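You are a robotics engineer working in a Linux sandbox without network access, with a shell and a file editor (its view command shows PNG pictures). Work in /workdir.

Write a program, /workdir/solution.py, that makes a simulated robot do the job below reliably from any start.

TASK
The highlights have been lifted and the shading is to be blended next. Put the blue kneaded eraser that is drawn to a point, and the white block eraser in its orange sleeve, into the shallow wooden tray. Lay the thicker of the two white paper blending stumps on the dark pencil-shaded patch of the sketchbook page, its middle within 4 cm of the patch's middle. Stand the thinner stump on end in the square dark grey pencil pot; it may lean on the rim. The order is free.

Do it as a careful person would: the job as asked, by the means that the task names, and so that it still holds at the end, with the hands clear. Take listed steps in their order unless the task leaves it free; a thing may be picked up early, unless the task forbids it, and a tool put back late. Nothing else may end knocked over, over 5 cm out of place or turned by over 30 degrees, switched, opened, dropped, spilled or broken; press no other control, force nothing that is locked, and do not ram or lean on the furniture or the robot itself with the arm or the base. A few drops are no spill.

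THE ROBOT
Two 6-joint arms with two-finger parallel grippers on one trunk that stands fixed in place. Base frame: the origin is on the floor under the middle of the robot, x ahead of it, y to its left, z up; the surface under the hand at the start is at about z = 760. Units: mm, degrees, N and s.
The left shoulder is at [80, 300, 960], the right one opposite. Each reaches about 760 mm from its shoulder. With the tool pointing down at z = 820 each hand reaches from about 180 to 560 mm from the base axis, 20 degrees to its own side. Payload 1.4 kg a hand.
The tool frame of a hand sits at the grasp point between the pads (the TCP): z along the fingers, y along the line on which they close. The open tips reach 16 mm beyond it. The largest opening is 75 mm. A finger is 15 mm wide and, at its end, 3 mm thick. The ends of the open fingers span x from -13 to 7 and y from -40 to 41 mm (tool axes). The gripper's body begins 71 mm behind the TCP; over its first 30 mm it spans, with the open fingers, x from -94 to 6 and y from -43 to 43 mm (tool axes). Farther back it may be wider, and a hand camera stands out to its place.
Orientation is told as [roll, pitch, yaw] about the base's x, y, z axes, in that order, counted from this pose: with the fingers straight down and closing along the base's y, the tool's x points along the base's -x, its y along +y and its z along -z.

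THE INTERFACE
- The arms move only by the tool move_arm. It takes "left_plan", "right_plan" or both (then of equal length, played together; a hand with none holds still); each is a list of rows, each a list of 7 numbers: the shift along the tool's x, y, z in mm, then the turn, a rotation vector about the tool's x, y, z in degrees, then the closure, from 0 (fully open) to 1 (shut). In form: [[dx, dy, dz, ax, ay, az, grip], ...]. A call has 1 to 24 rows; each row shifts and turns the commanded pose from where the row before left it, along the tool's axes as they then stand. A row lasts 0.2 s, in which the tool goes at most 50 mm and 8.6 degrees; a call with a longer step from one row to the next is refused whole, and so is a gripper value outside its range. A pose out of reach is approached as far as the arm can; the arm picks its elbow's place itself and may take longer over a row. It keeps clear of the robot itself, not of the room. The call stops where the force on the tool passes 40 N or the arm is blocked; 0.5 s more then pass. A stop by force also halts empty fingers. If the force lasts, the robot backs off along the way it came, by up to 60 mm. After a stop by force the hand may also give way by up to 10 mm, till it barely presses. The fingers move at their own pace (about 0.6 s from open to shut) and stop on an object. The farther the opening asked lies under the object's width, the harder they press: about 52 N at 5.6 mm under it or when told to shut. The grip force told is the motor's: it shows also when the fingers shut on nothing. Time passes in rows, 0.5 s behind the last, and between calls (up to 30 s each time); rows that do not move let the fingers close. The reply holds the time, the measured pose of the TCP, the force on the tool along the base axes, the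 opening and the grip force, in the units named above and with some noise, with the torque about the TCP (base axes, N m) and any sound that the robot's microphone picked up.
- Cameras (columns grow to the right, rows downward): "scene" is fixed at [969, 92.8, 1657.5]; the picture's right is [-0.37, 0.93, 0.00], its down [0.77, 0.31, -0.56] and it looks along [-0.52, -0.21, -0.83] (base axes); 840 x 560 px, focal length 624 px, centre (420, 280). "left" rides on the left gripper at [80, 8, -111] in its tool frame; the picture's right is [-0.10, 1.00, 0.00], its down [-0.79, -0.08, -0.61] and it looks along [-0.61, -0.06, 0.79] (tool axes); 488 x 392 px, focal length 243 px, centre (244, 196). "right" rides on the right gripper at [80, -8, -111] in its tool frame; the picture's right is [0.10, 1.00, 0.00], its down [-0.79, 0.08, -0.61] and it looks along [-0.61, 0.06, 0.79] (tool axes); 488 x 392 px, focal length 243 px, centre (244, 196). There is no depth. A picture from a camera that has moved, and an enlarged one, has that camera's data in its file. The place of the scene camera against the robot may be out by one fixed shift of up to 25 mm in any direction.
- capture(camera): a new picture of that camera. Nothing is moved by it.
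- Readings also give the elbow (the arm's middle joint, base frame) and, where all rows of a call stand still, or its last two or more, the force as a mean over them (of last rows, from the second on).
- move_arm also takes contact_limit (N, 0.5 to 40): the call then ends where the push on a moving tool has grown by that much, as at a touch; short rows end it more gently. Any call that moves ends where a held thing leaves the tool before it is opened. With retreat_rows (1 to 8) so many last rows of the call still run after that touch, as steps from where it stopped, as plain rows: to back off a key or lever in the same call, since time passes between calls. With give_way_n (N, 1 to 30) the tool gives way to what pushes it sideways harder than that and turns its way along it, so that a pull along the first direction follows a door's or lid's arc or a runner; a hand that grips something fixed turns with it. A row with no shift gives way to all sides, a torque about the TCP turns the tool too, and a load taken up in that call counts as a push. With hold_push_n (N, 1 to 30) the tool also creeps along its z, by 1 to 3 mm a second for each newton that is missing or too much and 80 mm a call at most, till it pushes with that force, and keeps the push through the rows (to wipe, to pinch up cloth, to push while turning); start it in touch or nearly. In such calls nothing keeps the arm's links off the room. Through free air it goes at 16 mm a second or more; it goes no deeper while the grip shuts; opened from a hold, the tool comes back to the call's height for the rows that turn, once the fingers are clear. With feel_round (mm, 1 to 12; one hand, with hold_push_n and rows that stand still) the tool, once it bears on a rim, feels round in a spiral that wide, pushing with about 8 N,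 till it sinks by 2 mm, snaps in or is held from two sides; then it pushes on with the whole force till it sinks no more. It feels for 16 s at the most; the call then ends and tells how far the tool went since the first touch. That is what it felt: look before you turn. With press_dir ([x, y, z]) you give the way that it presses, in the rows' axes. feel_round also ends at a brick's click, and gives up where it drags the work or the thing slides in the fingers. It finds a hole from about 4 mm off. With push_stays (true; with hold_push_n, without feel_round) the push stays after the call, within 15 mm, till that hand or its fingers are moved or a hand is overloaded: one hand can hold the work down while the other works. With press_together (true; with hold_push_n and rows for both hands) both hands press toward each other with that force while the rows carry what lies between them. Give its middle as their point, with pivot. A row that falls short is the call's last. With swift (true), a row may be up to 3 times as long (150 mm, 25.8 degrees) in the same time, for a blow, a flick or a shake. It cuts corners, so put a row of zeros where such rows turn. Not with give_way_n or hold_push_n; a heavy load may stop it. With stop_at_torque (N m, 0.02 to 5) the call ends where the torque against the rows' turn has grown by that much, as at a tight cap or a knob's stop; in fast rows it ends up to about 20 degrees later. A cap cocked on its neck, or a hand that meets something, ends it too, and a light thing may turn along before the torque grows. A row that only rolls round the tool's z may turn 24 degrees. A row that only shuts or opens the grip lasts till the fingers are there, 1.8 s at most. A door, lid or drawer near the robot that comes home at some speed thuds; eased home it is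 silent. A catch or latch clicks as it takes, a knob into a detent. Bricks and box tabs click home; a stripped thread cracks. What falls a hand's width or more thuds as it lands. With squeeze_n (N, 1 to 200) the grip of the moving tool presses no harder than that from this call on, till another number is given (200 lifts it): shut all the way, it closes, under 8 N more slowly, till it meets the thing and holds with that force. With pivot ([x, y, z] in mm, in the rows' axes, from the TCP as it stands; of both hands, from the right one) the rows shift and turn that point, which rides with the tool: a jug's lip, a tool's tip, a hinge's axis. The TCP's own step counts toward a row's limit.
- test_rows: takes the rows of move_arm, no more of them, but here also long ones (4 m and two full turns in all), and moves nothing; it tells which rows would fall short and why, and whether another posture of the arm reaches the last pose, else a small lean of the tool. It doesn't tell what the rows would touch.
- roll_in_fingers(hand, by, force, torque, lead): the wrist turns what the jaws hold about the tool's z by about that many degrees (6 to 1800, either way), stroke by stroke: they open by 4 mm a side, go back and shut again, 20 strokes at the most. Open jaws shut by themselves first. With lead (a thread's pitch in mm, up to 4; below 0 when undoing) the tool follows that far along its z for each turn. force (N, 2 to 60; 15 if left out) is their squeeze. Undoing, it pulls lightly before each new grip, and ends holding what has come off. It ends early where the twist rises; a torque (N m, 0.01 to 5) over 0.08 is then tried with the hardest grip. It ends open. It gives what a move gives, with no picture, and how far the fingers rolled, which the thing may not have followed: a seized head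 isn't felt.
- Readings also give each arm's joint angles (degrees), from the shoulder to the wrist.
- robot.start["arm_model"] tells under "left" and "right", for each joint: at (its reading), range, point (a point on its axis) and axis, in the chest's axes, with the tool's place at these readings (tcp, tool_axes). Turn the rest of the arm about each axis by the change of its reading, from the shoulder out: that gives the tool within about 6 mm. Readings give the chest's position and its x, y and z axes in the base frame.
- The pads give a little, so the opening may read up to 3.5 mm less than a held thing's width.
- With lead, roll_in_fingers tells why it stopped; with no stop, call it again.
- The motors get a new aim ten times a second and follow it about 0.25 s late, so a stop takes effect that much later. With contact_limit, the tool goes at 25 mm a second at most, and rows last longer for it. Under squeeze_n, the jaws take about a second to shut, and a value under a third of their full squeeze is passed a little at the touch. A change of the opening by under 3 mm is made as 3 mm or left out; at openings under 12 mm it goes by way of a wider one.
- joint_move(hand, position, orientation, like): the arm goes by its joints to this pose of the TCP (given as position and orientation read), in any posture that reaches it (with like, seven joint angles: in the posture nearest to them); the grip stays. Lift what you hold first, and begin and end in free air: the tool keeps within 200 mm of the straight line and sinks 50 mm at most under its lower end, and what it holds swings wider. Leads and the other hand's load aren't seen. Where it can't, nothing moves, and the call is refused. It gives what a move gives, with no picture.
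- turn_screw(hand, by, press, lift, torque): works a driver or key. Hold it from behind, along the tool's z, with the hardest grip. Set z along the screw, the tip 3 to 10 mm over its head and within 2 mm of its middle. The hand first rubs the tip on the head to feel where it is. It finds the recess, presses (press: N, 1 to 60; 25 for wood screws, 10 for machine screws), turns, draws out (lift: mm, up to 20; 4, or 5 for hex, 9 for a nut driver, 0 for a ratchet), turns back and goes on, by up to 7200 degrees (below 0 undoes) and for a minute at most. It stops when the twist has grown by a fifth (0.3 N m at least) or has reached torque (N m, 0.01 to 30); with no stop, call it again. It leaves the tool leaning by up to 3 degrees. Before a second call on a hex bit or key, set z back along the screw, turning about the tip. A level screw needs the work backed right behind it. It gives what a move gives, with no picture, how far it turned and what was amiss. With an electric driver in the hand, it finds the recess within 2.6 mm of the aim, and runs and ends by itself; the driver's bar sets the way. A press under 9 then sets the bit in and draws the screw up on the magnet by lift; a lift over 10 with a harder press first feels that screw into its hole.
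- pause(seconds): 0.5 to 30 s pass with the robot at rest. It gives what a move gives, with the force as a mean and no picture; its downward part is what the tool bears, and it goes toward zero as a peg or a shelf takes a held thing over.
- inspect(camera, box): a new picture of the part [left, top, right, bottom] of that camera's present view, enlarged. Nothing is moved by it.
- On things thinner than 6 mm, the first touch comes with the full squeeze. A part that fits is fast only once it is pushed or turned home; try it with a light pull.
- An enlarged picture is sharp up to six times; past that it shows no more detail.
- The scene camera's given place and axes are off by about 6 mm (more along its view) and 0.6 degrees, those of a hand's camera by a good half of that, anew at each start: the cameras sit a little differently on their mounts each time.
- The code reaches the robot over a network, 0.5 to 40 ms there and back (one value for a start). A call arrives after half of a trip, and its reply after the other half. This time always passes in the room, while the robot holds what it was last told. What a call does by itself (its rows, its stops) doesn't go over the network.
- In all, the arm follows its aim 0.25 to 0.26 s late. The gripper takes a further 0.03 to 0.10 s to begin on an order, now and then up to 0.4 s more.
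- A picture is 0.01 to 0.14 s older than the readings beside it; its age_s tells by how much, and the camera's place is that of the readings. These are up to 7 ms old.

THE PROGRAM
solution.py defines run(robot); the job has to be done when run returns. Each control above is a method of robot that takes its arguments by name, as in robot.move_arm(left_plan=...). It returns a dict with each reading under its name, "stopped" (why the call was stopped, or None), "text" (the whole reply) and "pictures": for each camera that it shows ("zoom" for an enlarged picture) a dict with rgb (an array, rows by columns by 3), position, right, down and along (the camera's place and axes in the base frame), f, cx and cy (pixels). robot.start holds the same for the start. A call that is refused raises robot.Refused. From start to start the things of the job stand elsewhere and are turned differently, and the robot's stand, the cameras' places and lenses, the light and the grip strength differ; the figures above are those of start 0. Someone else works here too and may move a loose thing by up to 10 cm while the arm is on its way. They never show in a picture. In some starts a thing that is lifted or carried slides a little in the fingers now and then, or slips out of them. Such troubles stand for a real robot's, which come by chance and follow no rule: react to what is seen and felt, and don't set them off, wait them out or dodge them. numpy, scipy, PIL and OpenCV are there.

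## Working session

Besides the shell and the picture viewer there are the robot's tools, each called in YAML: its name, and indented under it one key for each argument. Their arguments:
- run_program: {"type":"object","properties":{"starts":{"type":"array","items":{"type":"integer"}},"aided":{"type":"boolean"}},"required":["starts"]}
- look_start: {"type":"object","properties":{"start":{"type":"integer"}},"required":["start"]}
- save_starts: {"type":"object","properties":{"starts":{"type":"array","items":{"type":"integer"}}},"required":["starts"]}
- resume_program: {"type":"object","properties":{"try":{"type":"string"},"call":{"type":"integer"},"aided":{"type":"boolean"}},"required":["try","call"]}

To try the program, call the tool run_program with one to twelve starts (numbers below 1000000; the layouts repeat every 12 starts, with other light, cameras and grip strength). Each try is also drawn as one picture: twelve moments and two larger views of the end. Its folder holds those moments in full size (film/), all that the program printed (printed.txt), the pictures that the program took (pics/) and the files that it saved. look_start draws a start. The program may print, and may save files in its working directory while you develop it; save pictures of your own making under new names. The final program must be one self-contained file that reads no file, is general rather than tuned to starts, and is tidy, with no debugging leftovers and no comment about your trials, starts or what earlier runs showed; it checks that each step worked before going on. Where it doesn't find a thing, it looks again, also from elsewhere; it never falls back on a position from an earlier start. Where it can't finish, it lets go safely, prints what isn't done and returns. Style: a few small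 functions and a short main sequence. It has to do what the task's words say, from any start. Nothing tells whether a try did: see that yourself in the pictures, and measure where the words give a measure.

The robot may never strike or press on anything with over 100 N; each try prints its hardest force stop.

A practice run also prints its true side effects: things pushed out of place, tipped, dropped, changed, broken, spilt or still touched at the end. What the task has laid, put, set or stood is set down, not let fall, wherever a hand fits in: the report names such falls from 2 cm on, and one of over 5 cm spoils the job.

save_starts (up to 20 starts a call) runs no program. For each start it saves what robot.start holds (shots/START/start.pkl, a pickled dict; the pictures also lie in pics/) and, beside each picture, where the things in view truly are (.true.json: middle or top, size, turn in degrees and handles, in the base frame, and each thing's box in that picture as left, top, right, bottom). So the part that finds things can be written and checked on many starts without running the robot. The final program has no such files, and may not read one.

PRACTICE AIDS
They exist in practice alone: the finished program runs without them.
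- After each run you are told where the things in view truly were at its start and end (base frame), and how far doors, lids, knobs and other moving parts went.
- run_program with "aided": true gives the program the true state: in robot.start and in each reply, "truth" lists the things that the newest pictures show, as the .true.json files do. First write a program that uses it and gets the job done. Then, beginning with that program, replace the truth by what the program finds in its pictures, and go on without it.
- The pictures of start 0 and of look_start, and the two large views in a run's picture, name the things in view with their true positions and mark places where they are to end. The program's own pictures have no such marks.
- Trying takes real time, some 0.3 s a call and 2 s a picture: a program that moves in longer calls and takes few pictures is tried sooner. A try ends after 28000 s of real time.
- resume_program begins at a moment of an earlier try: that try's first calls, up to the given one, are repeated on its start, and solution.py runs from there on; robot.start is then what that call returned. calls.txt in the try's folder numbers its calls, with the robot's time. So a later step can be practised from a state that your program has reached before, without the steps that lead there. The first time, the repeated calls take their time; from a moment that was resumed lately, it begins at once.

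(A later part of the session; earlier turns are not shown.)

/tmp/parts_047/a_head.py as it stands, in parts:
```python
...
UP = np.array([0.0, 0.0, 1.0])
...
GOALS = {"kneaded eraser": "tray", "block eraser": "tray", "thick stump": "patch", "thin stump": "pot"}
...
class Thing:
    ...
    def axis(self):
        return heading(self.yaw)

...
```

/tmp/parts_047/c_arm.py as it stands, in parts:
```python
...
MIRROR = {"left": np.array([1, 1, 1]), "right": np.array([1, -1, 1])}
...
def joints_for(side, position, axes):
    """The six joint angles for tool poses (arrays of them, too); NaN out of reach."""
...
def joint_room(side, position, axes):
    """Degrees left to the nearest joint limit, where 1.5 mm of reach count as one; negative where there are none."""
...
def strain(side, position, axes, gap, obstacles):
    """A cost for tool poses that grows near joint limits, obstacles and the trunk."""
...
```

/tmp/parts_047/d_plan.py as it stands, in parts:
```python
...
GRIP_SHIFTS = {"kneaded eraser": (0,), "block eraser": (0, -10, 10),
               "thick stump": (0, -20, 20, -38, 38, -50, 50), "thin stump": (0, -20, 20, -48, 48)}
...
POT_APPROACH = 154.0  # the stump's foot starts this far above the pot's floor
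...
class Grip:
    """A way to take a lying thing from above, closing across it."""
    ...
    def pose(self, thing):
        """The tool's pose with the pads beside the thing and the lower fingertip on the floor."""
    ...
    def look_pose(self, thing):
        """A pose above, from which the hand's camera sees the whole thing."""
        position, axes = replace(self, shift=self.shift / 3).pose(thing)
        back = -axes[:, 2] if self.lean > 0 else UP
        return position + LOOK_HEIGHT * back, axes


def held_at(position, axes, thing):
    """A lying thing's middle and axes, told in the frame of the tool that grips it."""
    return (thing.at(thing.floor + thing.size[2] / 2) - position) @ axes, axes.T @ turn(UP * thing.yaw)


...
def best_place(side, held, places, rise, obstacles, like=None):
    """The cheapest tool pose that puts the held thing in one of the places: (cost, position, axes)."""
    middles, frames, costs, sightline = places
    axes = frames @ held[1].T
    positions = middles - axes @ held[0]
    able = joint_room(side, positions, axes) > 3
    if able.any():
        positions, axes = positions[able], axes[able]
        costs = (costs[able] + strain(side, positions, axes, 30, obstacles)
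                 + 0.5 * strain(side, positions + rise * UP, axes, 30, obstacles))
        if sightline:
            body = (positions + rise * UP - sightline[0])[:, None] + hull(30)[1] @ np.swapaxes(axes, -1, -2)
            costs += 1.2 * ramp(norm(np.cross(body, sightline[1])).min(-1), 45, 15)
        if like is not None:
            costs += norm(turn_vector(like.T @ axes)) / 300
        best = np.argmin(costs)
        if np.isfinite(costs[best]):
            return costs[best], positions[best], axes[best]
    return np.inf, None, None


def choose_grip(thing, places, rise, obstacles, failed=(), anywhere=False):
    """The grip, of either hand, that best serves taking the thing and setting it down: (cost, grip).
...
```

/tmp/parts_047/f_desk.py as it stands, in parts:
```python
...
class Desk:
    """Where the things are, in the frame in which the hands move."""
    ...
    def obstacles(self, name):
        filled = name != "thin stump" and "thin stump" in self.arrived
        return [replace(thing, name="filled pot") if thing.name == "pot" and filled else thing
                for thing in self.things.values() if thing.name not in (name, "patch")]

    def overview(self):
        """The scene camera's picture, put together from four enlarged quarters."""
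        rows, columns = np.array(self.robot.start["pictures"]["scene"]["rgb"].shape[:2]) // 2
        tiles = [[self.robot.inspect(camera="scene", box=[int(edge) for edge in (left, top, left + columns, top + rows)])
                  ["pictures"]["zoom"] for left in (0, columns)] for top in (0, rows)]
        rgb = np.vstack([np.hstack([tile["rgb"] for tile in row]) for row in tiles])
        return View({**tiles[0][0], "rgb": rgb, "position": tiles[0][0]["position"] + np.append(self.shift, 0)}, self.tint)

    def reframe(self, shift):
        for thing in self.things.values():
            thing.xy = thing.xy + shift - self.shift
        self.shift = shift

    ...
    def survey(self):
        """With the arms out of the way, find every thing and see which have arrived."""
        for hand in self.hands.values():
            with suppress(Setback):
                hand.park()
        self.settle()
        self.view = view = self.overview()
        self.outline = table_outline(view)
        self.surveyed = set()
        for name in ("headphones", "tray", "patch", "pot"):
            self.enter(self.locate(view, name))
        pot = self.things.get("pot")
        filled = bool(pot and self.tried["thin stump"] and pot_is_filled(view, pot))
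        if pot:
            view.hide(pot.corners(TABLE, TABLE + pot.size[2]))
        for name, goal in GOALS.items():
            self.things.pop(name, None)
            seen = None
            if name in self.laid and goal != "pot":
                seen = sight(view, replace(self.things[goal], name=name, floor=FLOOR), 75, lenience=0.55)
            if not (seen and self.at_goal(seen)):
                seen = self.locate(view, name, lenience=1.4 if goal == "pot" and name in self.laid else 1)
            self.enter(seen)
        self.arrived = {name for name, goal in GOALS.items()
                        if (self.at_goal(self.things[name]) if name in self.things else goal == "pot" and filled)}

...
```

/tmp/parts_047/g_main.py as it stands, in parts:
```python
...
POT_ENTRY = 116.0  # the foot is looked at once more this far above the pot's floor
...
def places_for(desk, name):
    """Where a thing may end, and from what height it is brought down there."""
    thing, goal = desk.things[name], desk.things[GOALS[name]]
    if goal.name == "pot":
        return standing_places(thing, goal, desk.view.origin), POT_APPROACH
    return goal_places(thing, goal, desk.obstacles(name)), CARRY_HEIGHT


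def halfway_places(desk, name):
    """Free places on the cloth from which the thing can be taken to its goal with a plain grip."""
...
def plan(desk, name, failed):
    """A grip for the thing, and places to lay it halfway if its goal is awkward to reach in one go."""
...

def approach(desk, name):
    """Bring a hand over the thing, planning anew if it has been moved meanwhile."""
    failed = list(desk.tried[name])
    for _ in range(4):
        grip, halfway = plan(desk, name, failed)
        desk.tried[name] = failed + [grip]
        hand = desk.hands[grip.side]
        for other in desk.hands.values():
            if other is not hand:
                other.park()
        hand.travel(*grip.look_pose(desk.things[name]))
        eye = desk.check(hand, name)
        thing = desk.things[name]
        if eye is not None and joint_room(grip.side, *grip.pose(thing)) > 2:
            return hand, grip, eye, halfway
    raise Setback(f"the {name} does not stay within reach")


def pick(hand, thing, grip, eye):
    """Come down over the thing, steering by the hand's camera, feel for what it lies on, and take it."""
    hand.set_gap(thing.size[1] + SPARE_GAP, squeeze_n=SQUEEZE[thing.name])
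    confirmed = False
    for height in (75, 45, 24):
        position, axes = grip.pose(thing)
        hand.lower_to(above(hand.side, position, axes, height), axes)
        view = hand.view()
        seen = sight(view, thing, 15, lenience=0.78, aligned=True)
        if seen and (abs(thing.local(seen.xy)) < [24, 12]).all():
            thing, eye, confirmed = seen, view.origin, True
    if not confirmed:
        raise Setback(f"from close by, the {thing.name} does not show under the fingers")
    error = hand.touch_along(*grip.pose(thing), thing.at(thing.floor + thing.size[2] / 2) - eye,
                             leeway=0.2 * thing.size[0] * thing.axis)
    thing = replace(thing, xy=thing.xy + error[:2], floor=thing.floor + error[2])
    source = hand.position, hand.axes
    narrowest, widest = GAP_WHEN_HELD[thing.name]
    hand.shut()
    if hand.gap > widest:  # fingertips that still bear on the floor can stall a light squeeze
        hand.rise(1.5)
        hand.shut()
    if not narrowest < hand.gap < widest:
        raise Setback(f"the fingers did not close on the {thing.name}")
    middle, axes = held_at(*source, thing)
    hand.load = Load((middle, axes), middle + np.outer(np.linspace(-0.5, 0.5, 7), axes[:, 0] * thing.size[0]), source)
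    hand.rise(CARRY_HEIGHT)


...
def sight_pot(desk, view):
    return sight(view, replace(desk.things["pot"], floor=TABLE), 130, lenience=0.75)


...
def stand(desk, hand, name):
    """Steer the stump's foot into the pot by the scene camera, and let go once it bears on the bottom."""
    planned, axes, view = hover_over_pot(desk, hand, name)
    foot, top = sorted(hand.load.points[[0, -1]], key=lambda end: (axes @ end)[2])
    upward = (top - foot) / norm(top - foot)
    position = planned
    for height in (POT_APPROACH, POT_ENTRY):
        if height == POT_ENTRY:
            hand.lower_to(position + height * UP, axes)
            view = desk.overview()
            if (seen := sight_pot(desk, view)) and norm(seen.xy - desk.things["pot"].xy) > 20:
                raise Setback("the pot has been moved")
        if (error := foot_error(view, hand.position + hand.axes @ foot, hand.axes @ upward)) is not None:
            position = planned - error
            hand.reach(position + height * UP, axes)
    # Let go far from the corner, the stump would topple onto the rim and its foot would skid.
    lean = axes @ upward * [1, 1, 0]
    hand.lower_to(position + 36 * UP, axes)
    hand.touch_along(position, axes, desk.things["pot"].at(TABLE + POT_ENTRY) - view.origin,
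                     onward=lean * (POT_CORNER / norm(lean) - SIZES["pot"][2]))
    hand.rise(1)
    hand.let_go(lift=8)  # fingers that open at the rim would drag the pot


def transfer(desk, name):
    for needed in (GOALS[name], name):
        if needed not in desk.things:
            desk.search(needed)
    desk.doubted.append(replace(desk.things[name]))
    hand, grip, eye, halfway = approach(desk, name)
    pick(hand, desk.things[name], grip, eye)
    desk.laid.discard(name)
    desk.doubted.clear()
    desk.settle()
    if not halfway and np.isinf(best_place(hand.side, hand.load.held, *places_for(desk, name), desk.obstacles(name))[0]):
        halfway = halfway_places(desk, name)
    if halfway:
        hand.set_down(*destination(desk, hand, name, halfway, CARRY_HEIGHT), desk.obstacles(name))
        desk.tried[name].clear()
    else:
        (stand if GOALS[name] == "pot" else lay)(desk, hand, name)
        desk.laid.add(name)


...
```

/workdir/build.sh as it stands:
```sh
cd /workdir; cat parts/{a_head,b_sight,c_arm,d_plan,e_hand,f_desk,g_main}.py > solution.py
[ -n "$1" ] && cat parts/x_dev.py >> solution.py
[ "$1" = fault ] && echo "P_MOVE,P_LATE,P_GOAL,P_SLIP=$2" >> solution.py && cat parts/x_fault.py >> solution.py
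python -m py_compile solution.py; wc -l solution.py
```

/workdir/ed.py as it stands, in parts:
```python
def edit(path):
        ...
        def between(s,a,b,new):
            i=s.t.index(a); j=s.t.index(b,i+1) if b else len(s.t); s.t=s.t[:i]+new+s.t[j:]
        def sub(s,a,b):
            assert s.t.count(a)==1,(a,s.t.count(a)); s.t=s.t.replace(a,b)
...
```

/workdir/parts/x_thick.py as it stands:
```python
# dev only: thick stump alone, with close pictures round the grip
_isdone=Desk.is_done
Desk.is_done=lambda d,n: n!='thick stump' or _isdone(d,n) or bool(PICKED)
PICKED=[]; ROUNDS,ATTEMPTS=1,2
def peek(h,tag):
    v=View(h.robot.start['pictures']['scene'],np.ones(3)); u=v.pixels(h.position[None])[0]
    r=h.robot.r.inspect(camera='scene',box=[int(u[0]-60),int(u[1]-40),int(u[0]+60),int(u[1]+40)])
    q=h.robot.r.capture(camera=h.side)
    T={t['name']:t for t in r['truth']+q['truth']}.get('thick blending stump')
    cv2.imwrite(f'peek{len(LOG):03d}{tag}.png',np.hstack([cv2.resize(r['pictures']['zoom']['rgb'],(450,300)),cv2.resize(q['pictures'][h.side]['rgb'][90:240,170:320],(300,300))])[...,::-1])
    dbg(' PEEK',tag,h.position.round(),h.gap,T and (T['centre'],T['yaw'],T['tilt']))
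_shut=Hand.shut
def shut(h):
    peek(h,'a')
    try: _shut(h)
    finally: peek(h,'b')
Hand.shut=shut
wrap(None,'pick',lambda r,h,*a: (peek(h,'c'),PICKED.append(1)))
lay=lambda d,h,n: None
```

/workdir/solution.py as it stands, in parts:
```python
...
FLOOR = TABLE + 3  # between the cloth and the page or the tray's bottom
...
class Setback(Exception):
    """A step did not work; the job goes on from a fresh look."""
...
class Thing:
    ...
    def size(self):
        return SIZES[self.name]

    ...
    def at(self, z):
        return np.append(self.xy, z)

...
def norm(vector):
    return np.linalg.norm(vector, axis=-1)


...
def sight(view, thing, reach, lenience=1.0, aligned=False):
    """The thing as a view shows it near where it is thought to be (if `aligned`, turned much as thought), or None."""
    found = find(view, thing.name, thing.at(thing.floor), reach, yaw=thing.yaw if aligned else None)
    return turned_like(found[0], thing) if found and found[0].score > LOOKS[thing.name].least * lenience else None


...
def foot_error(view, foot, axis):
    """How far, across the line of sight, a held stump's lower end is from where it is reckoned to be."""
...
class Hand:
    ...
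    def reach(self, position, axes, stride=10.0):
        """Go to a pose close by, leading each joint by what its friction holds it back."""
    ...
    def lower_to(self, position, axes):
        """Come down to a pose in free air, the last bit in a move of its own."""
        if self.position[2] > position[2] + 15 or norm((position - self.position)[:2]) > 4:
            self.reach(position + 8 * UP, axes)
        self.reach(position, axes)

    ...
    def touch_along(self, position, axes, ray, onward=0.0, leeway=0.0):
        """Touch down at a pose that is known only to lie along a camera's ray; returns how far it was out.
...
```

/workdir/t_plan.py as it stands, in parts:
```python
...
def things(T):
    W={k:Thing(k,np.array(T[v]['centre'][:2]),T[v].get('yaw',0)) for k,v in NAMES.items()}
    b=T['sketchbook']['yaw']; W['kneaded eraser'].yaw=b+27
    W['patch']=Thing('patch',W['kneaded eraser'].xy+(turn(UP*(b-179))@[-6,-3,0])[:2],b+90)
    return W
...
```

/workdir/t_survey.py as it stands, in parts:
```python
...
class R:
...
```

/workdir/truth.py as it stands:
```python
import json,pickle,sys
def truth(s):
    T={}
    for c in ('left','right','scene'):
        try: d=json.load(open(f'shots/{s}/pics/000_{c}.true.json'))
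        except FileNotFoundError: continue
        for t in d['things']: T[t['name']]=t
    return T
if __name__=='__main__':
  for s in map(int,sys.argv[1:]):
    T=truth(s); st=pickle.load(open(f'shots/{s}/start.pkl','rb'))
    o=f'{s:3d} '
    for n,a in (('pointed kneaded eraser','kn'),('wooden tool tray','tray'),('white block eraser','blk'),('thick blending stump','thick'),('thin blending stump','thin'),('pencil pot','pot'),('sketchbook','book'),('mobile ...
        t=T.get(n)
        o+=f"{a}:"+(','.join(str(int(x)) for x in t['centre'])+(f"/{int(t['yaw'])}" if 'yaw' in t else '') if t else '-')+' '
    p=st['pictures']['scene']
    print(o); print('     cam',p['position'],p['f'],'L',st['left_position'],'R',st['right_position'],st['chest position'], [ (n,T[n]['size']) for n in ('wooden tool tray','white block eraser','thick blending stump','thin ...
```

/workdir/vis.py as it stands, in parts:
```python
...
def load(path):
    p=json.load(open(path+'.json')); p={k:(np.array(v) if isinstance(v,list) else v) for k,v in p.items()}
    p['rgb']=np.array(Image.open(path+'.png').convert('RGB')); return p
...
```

```bash
cd /workdir; cat prog.py; cat > t_slack.py <<'EOF'
from t_survey import *
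from multiprocessing import Pool
import os
def desk_of(s):
    f=f'/tmp/desk_{s}.pkl'
    r=R(f'009_start{s}'); d=Desk(r); d.survey()
    d.reframe(np.array(r.T['tray']['centre'][:2])-d.things['tray'].xy); d.shifts=[d.shift]; d.survey()
    return d
def one(s):
    d=desk_of(s); o=f'{s%12:2d} '
    for n in GOALS:
        try: g,h=plan(d,n,[])
        except Setback as e: o+=f'| {e}'; continue
        t=d.things[n]; pl,rise=places_for(d,n)
        o+=f'| {n[:5]} '+' '.join(map(str,vars(g).values()))+f' pick {joint_room(g.side,*g.pose(t)):.0f}'
        if h:
            o+=' RELAY'; c,g=choose_grip(t,pl,rise,d.obstacles(n),anywhere=True)
        c,p,a=best_place(g.side,held_at(*g.pose(t),t),pl,rise,d.obstacles(n))
        o+=f' c{c:.1f} put {joint_room(g.side,p,a):.0f}/{joint_room(g.side,p+rise*UP,a):.0f} '
        if n=='kneaded eraser': d.things[n].xy=d.things['tray'].xy+38*d.things['tray'].axis[:2]
    return o
if __name__=='__main__':
    with Pool(2) as P:
        for o in P.imap(one,range(120,132)): print(o,flush=True)
EOF
bash build.sh; time python t_slack.py
```

```text
for _f in ('a_head','b_sight','c_arm','d_plan','e_hand','f_desk','g_main'): exec(compile(open(f'/workdir/parts/{_f}.py').read(),_f,'exec'))
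1194 solution.py
 0 | knead right 0 0 0 0 pick 50 c0.0 put 34/26 | block left -10 180 0 0 pick 36 c0.1 put 39/30 | thick right 0 180 0 0 pick 40 c0.0 put 51/43 | thin  left 20 0 30 0 pick 25 RELAY c1.2 put 30/17 
 1 | knead right 0 0 0 0 pick 49 c0.0 put 37/29 | block left 10 0 0 0 pick 42 c0.1 put 40/32 | thick right 0 180 0 0 pick 39 c0.0 put 52/42 | thin  left 48 180 0 0 pick 38 c0.9 put 40/68 
 2 | knead right 0 180 0 0 pick 46 c0.0 put 39/31 | block left -10 180 0 0 pick 22 c0.1 put 47/38 | thick right 0 180 0 0 pick 48 c0.0 put 39/43 | thin  left -48 180 30 -6 pick 58 c1.1 put 15/14 
 3 | knead right 0 180 0 0 pick 46 c0.0 put 26/21 | block left 0 180 0 0 pick 47 c0.0 put 35/26 | thick right 0 180 0 0 pick 40 c0.0 put 50/40 | thin  left 48 180 -10 0 pick 16 c0.9 put 52/31 
 4 | knead left 0 0 30 0 pick 13 c0.0 put 26/21 | block right 0 180 0 0 pick 50 c0.0 put 39/30 | thick right -50 180 40 0 pick 11 c0.6 put 20/16 | thin  left -48 0 0 0 pick 39 c1.0 put 17/32 
 5 | knead right 0 0 0 0 pick 46 c0.0 put 25/19 | block left -10 180 0 0 pick 43 c0.1 put 37/29 | thick right 0 180 0 0 pick 39 c0.0 put 50/40 | thin  left 48 180 0 -6 pick 28 c1.1 put 40/67 
 6 | knead right 0 180 0 0 pick 46 c0.0 put 28/21 | block left -10 180 0 0 pick 32 c0.2 put 27/21 | thick right 0 180 0 0 pick 39 c0.0 put 50/40 | thin  left 48 180 0 0 pick 27 c0.9 put 41/41 
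 7 | knead right 0 0 0 0 pick 50 c0.0 put 30/22 | block left 0 0 10 0 pick 48 c0.1 put 54/50 | thick right 0 180 0 0 pick 39 c0.0 put 51/43 | thin  left 20 0 20 0 pick 17 RELAY c0.9 put 50/47 
 8 | knead right 0 180 0 0 pick 46 c0.0 put 33/24 | block left -10 180 0 0 pick 50 c0.1 put 49/39 | thick right 0 180 0 0 pick 41 c0.0 put 50/40 | thin  left -20 180 10 0 pick 26 RELAY c1.1 put 36/20 
 9 | knead right 0 0 -10 0 pick 19 c0.0 put 35/27 | block left 0 0 0 0 pick 37 c0.1 put 34/26 | thick right -20 180 10 0 pick 36 c0.0 put 28/22 | thin  left 0 0 10 0 pick 44 RELAY c0.9 put 43/47 
10 | knead left 0 180 20 0 pick 30 c0.0 put 55/58 | block left 10 0 0 0 pick 52 c0.1 put 41/33 | thick right 0 180 0 0 pick 38 c0.0 put 46/37 | thin  left 48 180 0 0 pick 38 c0.9 put 48/50 
11 | knead right 0 0 0 0 pick 49 c0.0 put 28/21 | block left -10 180 0 0 pick 30 c0.1 put 43/34 | thick right 0 180 0 0 pick 46 c0.0 put 51/41 | thin  left -48 0 0 0 pick 44 c0.9 put 45/26 
real	3m21.927s
user	6m26.920s
sys	0m1.243s
```

```bash
cd /workdir; cat > /tmp/t2.py <<'EOF'
import sys; sys.path.insert(0,'/workdir')
from t_slack import *
d=desk_of(122); n='thin stump'; t=d.things[n]; pl,rise=places_for(d,n); ob=d.obstacles(n)
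print(t,d.things['pot'])
rows=[]
for values in product(MIRROR, GRIP_SHIFTS[n], (0,180), (0,10,-10,20,30,40,46,-18,-25), (0,-6,6,-12,12)):
    g=Grip(*values); c=(g.lean/30)**2+(g.roll/7)**2+(g.shift/45)**2
    p,a=g.pose(t); c+=strain(g.side,np.array([p,p+50*UP,g.look_pose(t)[0]]),a[None],32,ob)@[1,.25,.25]
    if c>5: continue
    c2,p,a=best_place(g.side,held_at(p,a,t),pl,rise,ob)
    if p is not None: rows.append((c+c2,c,values,p.round(),a[:,2].round(2),joints_for(g.side,p,a).round(),joint_room(g.side,p,a).round(),joint_room(g.side,p+rise*UP,a).round()))
for r in sorted(rows,key=lambda r:r[0])[:12]: print(f'{r[0]:.2f} {r[1]:.2f}',*r[2:])
h=halfway_places(d,n); print(choose_grip(t,h,50,ob))
EOF
python /tmp/t2.py
```

```text
Thing(name='thin stump', xy=array([520.41666667, 105.20833333]), yaw=np.float64(9.916666666666666), score=np.float64(1.0), floor=np.float64(763.0)) Thing(name='pot', xy=array([554.,  21.]), yaw=np.float64(56.25), score=np.float32(0.93804353), floor=np.float64(763.0))
4.97 3.89 ('left', -48, 180, 30, -6) [550.  60. 881.] [-0.04 -0.95 -0.32] [  8.  65.  65.  35.  19. 103.] 15.0 14.0
5.16 3.22 ('left', -48, 180, 30, 0) [540.  38. 884.] [ 0.69  0.45 -0.58] [ 46.  58.  66.  41. 143. -96.] 22.0 4.0
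5.23 3.25 ('right', -48, 180, 30, 0) [531.   4. 883.] [-0.05  0.87 -0.49] [ 16.  60.  66.  33.  31. 101.] 17.0 8.0
5.34 4.24 ('left', -48, 180, 30, 6) [530.  30. 885.] [ 0.02 -0.84 -0.54] [ 13.  54.  74.  31.  35. 101.] 17.0 16.0
5.79 4.24 ('left', -48, 180, 40, 0) [549.  58. 883.] [ 0.02 -0.88 -0.47] [  9.  57.  72.  32.  30. 108.] 10.0 10.0
5.95 4.94 ('left', -48, 180, 40, -6) [529.  29. 888.] [ 0.08 -0.74 -0.67] [ 14.  49.  77.  32.  46. 104.] 14.0 14.0
6.23 4.94 ('left', -48, 180, 46, 0) [549.  57. 885.] [ 0.03 -0.83 -0.56] [  9.  56.  70.  38.  36. 107.] 11.0 10.0
6.29 4.94 ('right', -48, 180, 40, -6) [530.   3. 887.] [ 0.05  0.79 -0.61] [ 17.  53.  74.  29.  42. 106.] 12.0 12.0
6.34 4.24 ('right', -48, 180, 40, 0) [519.  22. 884.] [ 0.78 -0.36 -0.51] [  52.   59.   68.   32.  147. -106.] 12.0 10.0
6.39 3.84 ('left', -48, 180, 20, -6) [537.  37. 882.] [ 0.78  0.47 -0.42] [  47.   57.   76.   23.  153. -105.] 13.0 13.0
6.85 4.94 ('right', -48, 180, 46, 0) [519.  21. 886.] [ 0.74 -0.32 -0.6 ] [  51.   57.   67.   37.  141. -105.] 13.0 5.0
6.96 4.24 ('right', -48, 180, 30, 6) [510.  23. 879.] [ 0.81 -0.49 -0.32] [ 54.  68.  57.  39. 161. -94.] 17.0 5.0
(np.float64(5.0880130517590345), Grip(side='left', shift=-20, flip=180, lean=40, roll=0))
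```

```bash
cd /workdir; sed -n 1,32p runs/037_start2146/dbg.txt | cut -c1-260; python truth.py 10 9 | grep -v cam; grep -n -B12 -A12 SETBACK runs/044_start3009/dbg.txt | cut -c1-200 | sed -n 1,40p
```

```text
6 survey [0. 0.] [] tray 1.00 (-30,-5,1)|patch 0.89 [ 349. -108.] 85|pot 0.98 (-6,-24,0)|knead 1.00 (-32,-3,0)|block 1.00 (16,26,-2)|thick 0.89 (31,9,-1)|thin  1.00 (-14,28,-0)
6 plan kneaded eraser right 0 180 10 0 
9  recog knead 1.00 (11,11,0) 8.0
13  sight pick knead 1.00 (9,6,0)
16  sight pick knead 1.00 (5,6,0)
19  sight pick knead 1.00 (3,8,0)
28  touch [-0. -1. -3.] 47.9
31  gap 21.1
31 SETBACK the hand cannot set the kneaded eraser down there
46  touch [-1.  0. -0.] 21.1
55 survey [36. 21.] [] tray 1.00 (7,16,1)|patch 0.89 [385. -87.] 84|pot 0.93 (-14,17,2)|knead 0.99 (-3,-15,0)|block 1.00 (11,-16,-2)|thick 0.90 (-6,-13,-1)|thin  1.00 (20,4,-0)
55 plan kneaded eraser left 0 0 10 0 
58  recog knead 1.00 (1,-11,0) 0.0
62  sight pick knead 1.00 (-1,-9,0)
65  sight pick knead 1.00 (-3,-9,0)
68  sight pick knead 1.00 (-3,-8,0)
73  touch [-1.  0.  5.] 47.9
76  gap 21.1
78  recog tray 0.74 (-12,5,-3) -8.0
89 STOP stopped in row 1 (left hand): the held thing left the tool; the commanded pose is now the measured one transfer/transfer/lay/set_down/touch_down/follow/play
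89  touch [ 1. -1. -0.] 21.1
98  sight survey knead 1.00 (3,-13,0)
98 survey [31. 15.] ['knead'] tray 1.00 (1,11,2)|patch 1.00 [379. -92.] 86|pot 0.98 (-9,10,-0)|knead 1.00 (3,-13,0)|block 1.00 (10,-8,-2)|thick 0.91 (-1,-7,-1)|thin  1.00 (13,6,-0)
98 plan block eraser left 10 0 0 0 
100  recog block 1.00 (6,5,-3) 0.0
104  sight pick block 1.00 (7,4,-2)
107  sight pick block 1.00 (7,2,-1)
110  sight pick block 1.00 (8,1,-2)
120  touch [-0. -0. -4.] 45.5
123  gap 20.5
125  recog tray 0.77 (-8,4,1) -8.0
136  touch [-2.  1.  2.] 20.1
 10 kn:384,-95,772 tray:436,92,769/1 blk:392,249,766/127 thick:460,-220,771/-180 thin:471,248,764/66 pot:683,173,809/-69 book:499,-214,763/179 ph:516,-99,771/179 
  9 kn:536,-127,772 tray:333,16,769/-13 blk:415,188,766/78 thick:417,-211,771/94 thin:495,172,764/120 pot:688,51,809/-178 book:426,-249,763/93 ph:542,-259,771/93 
20-57  STAGE gap (14.6,) 905.6 14.7 (array([-1., 13.]), [761.0, 865.0]) ([688.0, 51.0], -178.0)
21-58  STAGE rise (8,) 905.1 14.7 (array([-1., 13.]), [761.0, 865.0]) ([688.0, 51.0], -178.0)
22-59  STAGE gap (27.6,) 906.1 27.6 (array([-1., 13.]), [761.0, 865.0]) ([688.0, 51.0], -178.0)
23-60  STAGE rise (110,) 1018.8 27.6 (array([-1., 13.]), [761.0, 865.0]) ([688.0, 51.0], -178.0)
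24-66 survey [18. -1.] [] headp 1.00 [ 781. -211.] -3|tray 1.00 (13,-9,-0)|patch 1.00 [ 540. -138.] -1|pot 0.82 (-17,15,2)|knead 0.99 (23,-8,0)|block 1.00 (-7,-15,-3)|thick 0.70 (-19,3,-4)|thin  0.60 
25-66 plan thin stump right -48 180 20 0 RELAY
26-69  recog thin  0.46 (-50,-208,27) -16.0
27-73  sight pick thin  0.50 (-47,-209,27)
28-76  sight pick thin  0.48 (-40,-208,27)
29-79  sight pick thin  0.54 (-37,-207,27)
30-83  touch [ 1.  2. 20.] 33.0
31-90  touch [-1. -1. -0.] 33.0
32:92 SETBACK the fingers did not close on the thin stump
33-101 survey [19. 11.] [] headp 1.00 [ 776. -186.] -6|tray 1.00 (12,1,0)|patch 1.00 [ 541. -127.] -1|pot 0.86 (-18,4,2)|knead 0.99 (15,-1,0)|block 1.00 (4,-14,-3)|thick 0.70 (-8,1,-4)
34:113 SETBACK neither hand can take the thin stump there
35-119 survey [19. 11.] [] headp 1.00 [ 776. -187.] -6|tray 1.00 (11,2,0)|patch 1.00 [ 541. -127.] -1|pot 0.81 (-18,4,2)|knead 0.99 (14,-1,0)|block 1.00 (4,-14,-3)|thick 0.69 (-8,1,-4)
36:131 SETBACK neither hand can take the thin stump there
37-137 survey [19. 11.] [] headp 1.00 [ 774. -174.] -10|tray 1.00 (11,1,0)|patch 1.00 [ 541. -127.] -1|pot 0.87 (-19,4,2)|knead 1.00 (15,-1,0)|block 1.00 (4,-14,-3)|thick 0.69 (-7,1,-3)
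38:149 SETBACK neither hand can take the thin stump there
39-155 survey [19. 11.] [] headp 1.00 [ 774. -174.] -9|tray 0.99 (11,2,1)|patch 1.00 [ 541. -127.] -1|pot 0.85 (-18,4,2)|knead 1.00 (15,-1,0)|block 1.00 (4,-14,-3)|thick 0.69 (-8,1,-4)
40:167 SETBACK neither hand can take the thin stump there
41-173 survey [19. 11.] [] headp 1.00 [ 774. -174.] -10|tray 1.00 (12,1,0)|patch 1.00 [ 541. -127.] -1|pot 0.84 (-19,4,2)|knead 0.99 (15,-1,0)|block 1.00 (4,-14,-3)|thick 0.69 (-8,1,-4)
42:185 SETBACK neither hand can take the thin stump there
43-191 survey [19. 11.] [] headp 1.00 [ 774. -174.] -9|tray 0.99 (11,2,0)|patch 1.00 [ 541. -127.] -1|pot 0.83 (-18,4,2)|knead 1.00 (14,-2,0)|block 1.00 (4,-14,-3)|thick 0.70 (-7,1,-3)
44:203 SETBACK neither hand can take the thin stump there
45-209 survey [19. 11.] [] headp 1.00 [ 776. -187.] -6|tray 0.99 (11,2,0)|patch 1.00 [ 541. -127.] -1|pot 0.84 (-18,4,2)|knead 0.99 (14,-0,0)|block 1.00 (4,-14,-3)|thick 0.69 (-8,1,-4)
46:221 SETBACK neither hand can take the thin stump there
47-227 survey [19. 11.] [] headp 1.00 [ 776. -186.] -6|tray 1.00 (11,2,1)|patch 1.00 [ 541. -127.] -1|pot 0.89 (-18,4,2)|knead 0.99 (14,-1,0)|block 1.00 (4,-14,-3)|thick 0.69 (-8,1,-4)
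48:239 SETBACK neither hand can take the thin stump there
49-245 survey [19. 11.] [] headp 1.00 [ 775. -187.] -5|tray 0.99 (11,1,0)|patch 1.00 [ 541. -127.] -1|pot 0.80 (-18,4,2)|knead 0.99 (15,-1,0)|block 1.00 (4,-14,-3)|thick 0.69 (-8,1,-4)
50-245 end kneaded eraser [230. -94.] 772.0 None
51-245 end block eraser [ 41. 186.] 766.0 [760.0, 773.0]
52-245 end thick stump [417.0, -211.0, 771.0] 771.0 [765.0, 777.0]
53-245 end thin stump [  1. -13.] 813.0 [761.0, 865.0]
```

```bash
cd /workdir; for n in thick knead block; do echo $n; grep -h "sight survey $n" runs/0{34,35,36,37,38,40,41}*/dbg.txt 2>/dev/null | awk '{print $5}' | sort -n | uniq -c | awk '{printf "%s x%s, ",$2,$1} END{print ""}'; done; grep -h "sight survey None" runs/0{34,35,36,37,38}*/dbg.txt | wc -l; cat ed.py
```

```text
thick
0.69 x1, 0.73 x1, 0.77 x4, 0.79 x2, 0.80 x3, 0.81 x3, 0.82 x1, 0.83 x1, 0.84 x1, 0.85 x1, 0.87 x3, 0.88 x3, 0.89 x2, 0.90 x7, 0.91 x8, 0.92 x8, 0.93 x9, 0.94 x4, 0.95 x10, 0.96 x8, 0.97 x3, 0.98 x2, 0.99 x6, 1.00 x5, 
knead
1.00 x184, 
block
1.00 x143, 
0
def edit(path):
    class Ed:
        def __enter__(s): s.t=open(path).read(); return s
        def __exit__(s,*a):
            if a[0] is None: open(path,'w').write(s.t)
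        def between(s,a,b,new):
            i=s.t.index(a); j=s.t.index(b,i+1) if b else len(s.t); s.t=s.t[:i]+new+s.t[j:]
        def sub(s,a,b):
            assert s.t.count(a)==1,(a,s.t.count(a)); s.t=s.t.replace(a,b)
    return Ed()
```

```bash
cd /workdir; cat > /tmp/e.py <<'EOF'
from ed import edit
with edit('parts/d_plan.py') as e:
    e.sub("""        costs = (costs[able] + strain(side, positions, axes, 30, obstacles)
                 + 0.5 * strain(side, positions + rise * UP, axes, 30, obstacles))
""","""        costs = (costs[able] + strain(side, positions, axes, 30, obstacles)
                 + max(0.5, rise / 150) * strain(side, positions + rise * UP, axes, 30, obstacles))
""")
with edit('parts/f_desk.py') as e:
    e.sub("""                seen = sight(view, replace(self.things[goal], name=name, floor=FLOOR), 75, lenience=0.55)
""","""                seen = sight(view, replace(self.things[goal], name=name, floor=FLOOR), 75, 0.8 if goal == "patch" else 0.55)
""")
with edit('parts/g_main.py') as e:
    e.sub("""def approach(desk, name):
""","""def can_deliver(desk, name, side, held):
    return np.isfinite(best_place(side, held, *places_for(desk, name), desk.obstacles(name))[0])


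def approach(desk, name):
""")
    e.sub("""        thing = desk.things[name]
        if eye is not None and joint_room(grip.side, *grip.pose(thing)) > 2:
            return hand, grip, eye, halfway
""","""        pose = grip.pose(desk.things[name])
        if (eye is not None and joint_room(grip.side, *pose) > 2
                and (halfway or can_deliver(desk, name, grip.side, held_at(*pose, desk.things[name])))):
            return hand, grip, eye, halfway
""")
    e.sub("""    if not halfway and np.isinf(best_place(hand.side, hand.load.held, *places_for(desk, name), desk.obstacles(name))[0]):
""","""    if not halfway and not can_deliver(desk, name, hand.side, hand.load.held):
""")
    e.sub("""    error = hand.touch_along(*grip.pose(thing), thing.at(thing.floor + thing.size[2] / 2) - eye,
                             leeway=0.2 * thing.size[0] * thing.axis)
""","""    if thing.name == "thick stump":  # it squirts out if gripped on a cone, so keep as far from them as the arm can
        grip = replace(grip, shift=np.clip(grip.shift, -28, 28))
    error = hand.touch_along(*grip.pose(thing), thing.at(thing.floor + thing.size[2] / 2) - eye,
                             leeway=0.3 * thing.size[0] * thing.axis)
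""")
    e.between("""    position = planned
    for height in (POT_APPROACH, POT_ENTRY):""","""    # Let go far from the corner""","""
    def steered(view, position):
        error = foot_error(view, hand.position + hand.axes @ foot, hand.axes @ upward)
        return position if error is None else planned - error

    position = steered(view, planned)
    hand.lower_to(position + POT_ENTRY * UP, axes)
    view = desk.overview()
    if (seen := sight_pot(desk, view)) and norm(seen.xy - desk.things["pot"].xy) > 20:
        raise Setback("the pot has been moved")
    position = steered(view, position)
    hand.reach(position + POT_ENTRY * UP, axes)
""")
EOF
python -c "import sys; sys.path.insert(0,'.'); exec(open('/tmp/e.py').read())"; sed -n '/^def stand/,/^def transfer/p' parts/g_main.py; bash build.sh dev; cat parts/x_thick.py >> solution.py
```

```text
def stand(desk, hand, name):
    """Steer the stump's foot into the pot by the scene camera, and let go once it bears on the bottom."""
    planned, axes, view = hover_over_pot(desk, hand, name)
    foot, top = sorted(hand.load.points[[0, -1]], key=lambda end: (axes @ end)[2])
    upward = (top - foot) / norm(top - foot)

    def steered(view, position):
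        error = foot_error(view, hand.position + hand.axes @ foot, hand.axes @ upward)
        return position if error is None else planned - error

    position = steered(view, planned)
    hand.lower_to(position + POT_ENTRY * UP, axes)
    view = desk.overview()
    if (seen := sight_pot(desk, view)) and norm(seen.xy - desk.things["pot"].xy) > 20:
        raise Setback("the pot has been moved")
    position = steered(view, position)
    hand.reach(position + POT_ENTRY * UP, axes)
    # Let go far from the corner, the stump would topple onto the rim and its foot would skid.
    lean = axes @ upward * [1, 1, 0]
    hand.lower_to(position + 36 * UP, axes)
    hand.touch_along(position, axes, desk.things["pot"].at(TABLE + POT_ENTRY) - view.origin,
                     onward=lean * (POT_CORNER / norm(lean) - SIZES["pot"][2]))
    hand.rise(1)
    hand.let_go(lift=8)  # fingers that open at the rim would drag the pot


def transfer(desk, name):
1263 solution.py
```

```bash
cd /workdir; cat > /tmp/e.py <<'EOF'
from ed import edit
with edit('parts/g_main.py') as e:
    e.between("""    if thing.name == "thick stump":  # it squirts""","""    thing = replace(thing, xy=thing.xy + error[:2]""","""    # The thick stump squirts out of a grip on its cone, so the fingers go as near its middle as the arm reaches.
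    shift = np.clip(grip.shift, -28, 28) if thing.name == "thick stump" else grip.shift
    error = hand.touch_along(*replace(grip, shift=shift).pose(thing), thing.at(thing.floor + thing.size[2] / 2) - eye,
                             leeway=(0.2 * thing.size[0] + abs(grip.shift - shift)) * thing.axis)
""")
EOF
python -c "import sys; sys.path.insert(0,'.'); exec(open('/tmp/e.py').read())"; bash build.sh dev; cat parts/x_thick.py >> solution.py; python -m py_compile solution.py
```

```text
1263 solution.py
```

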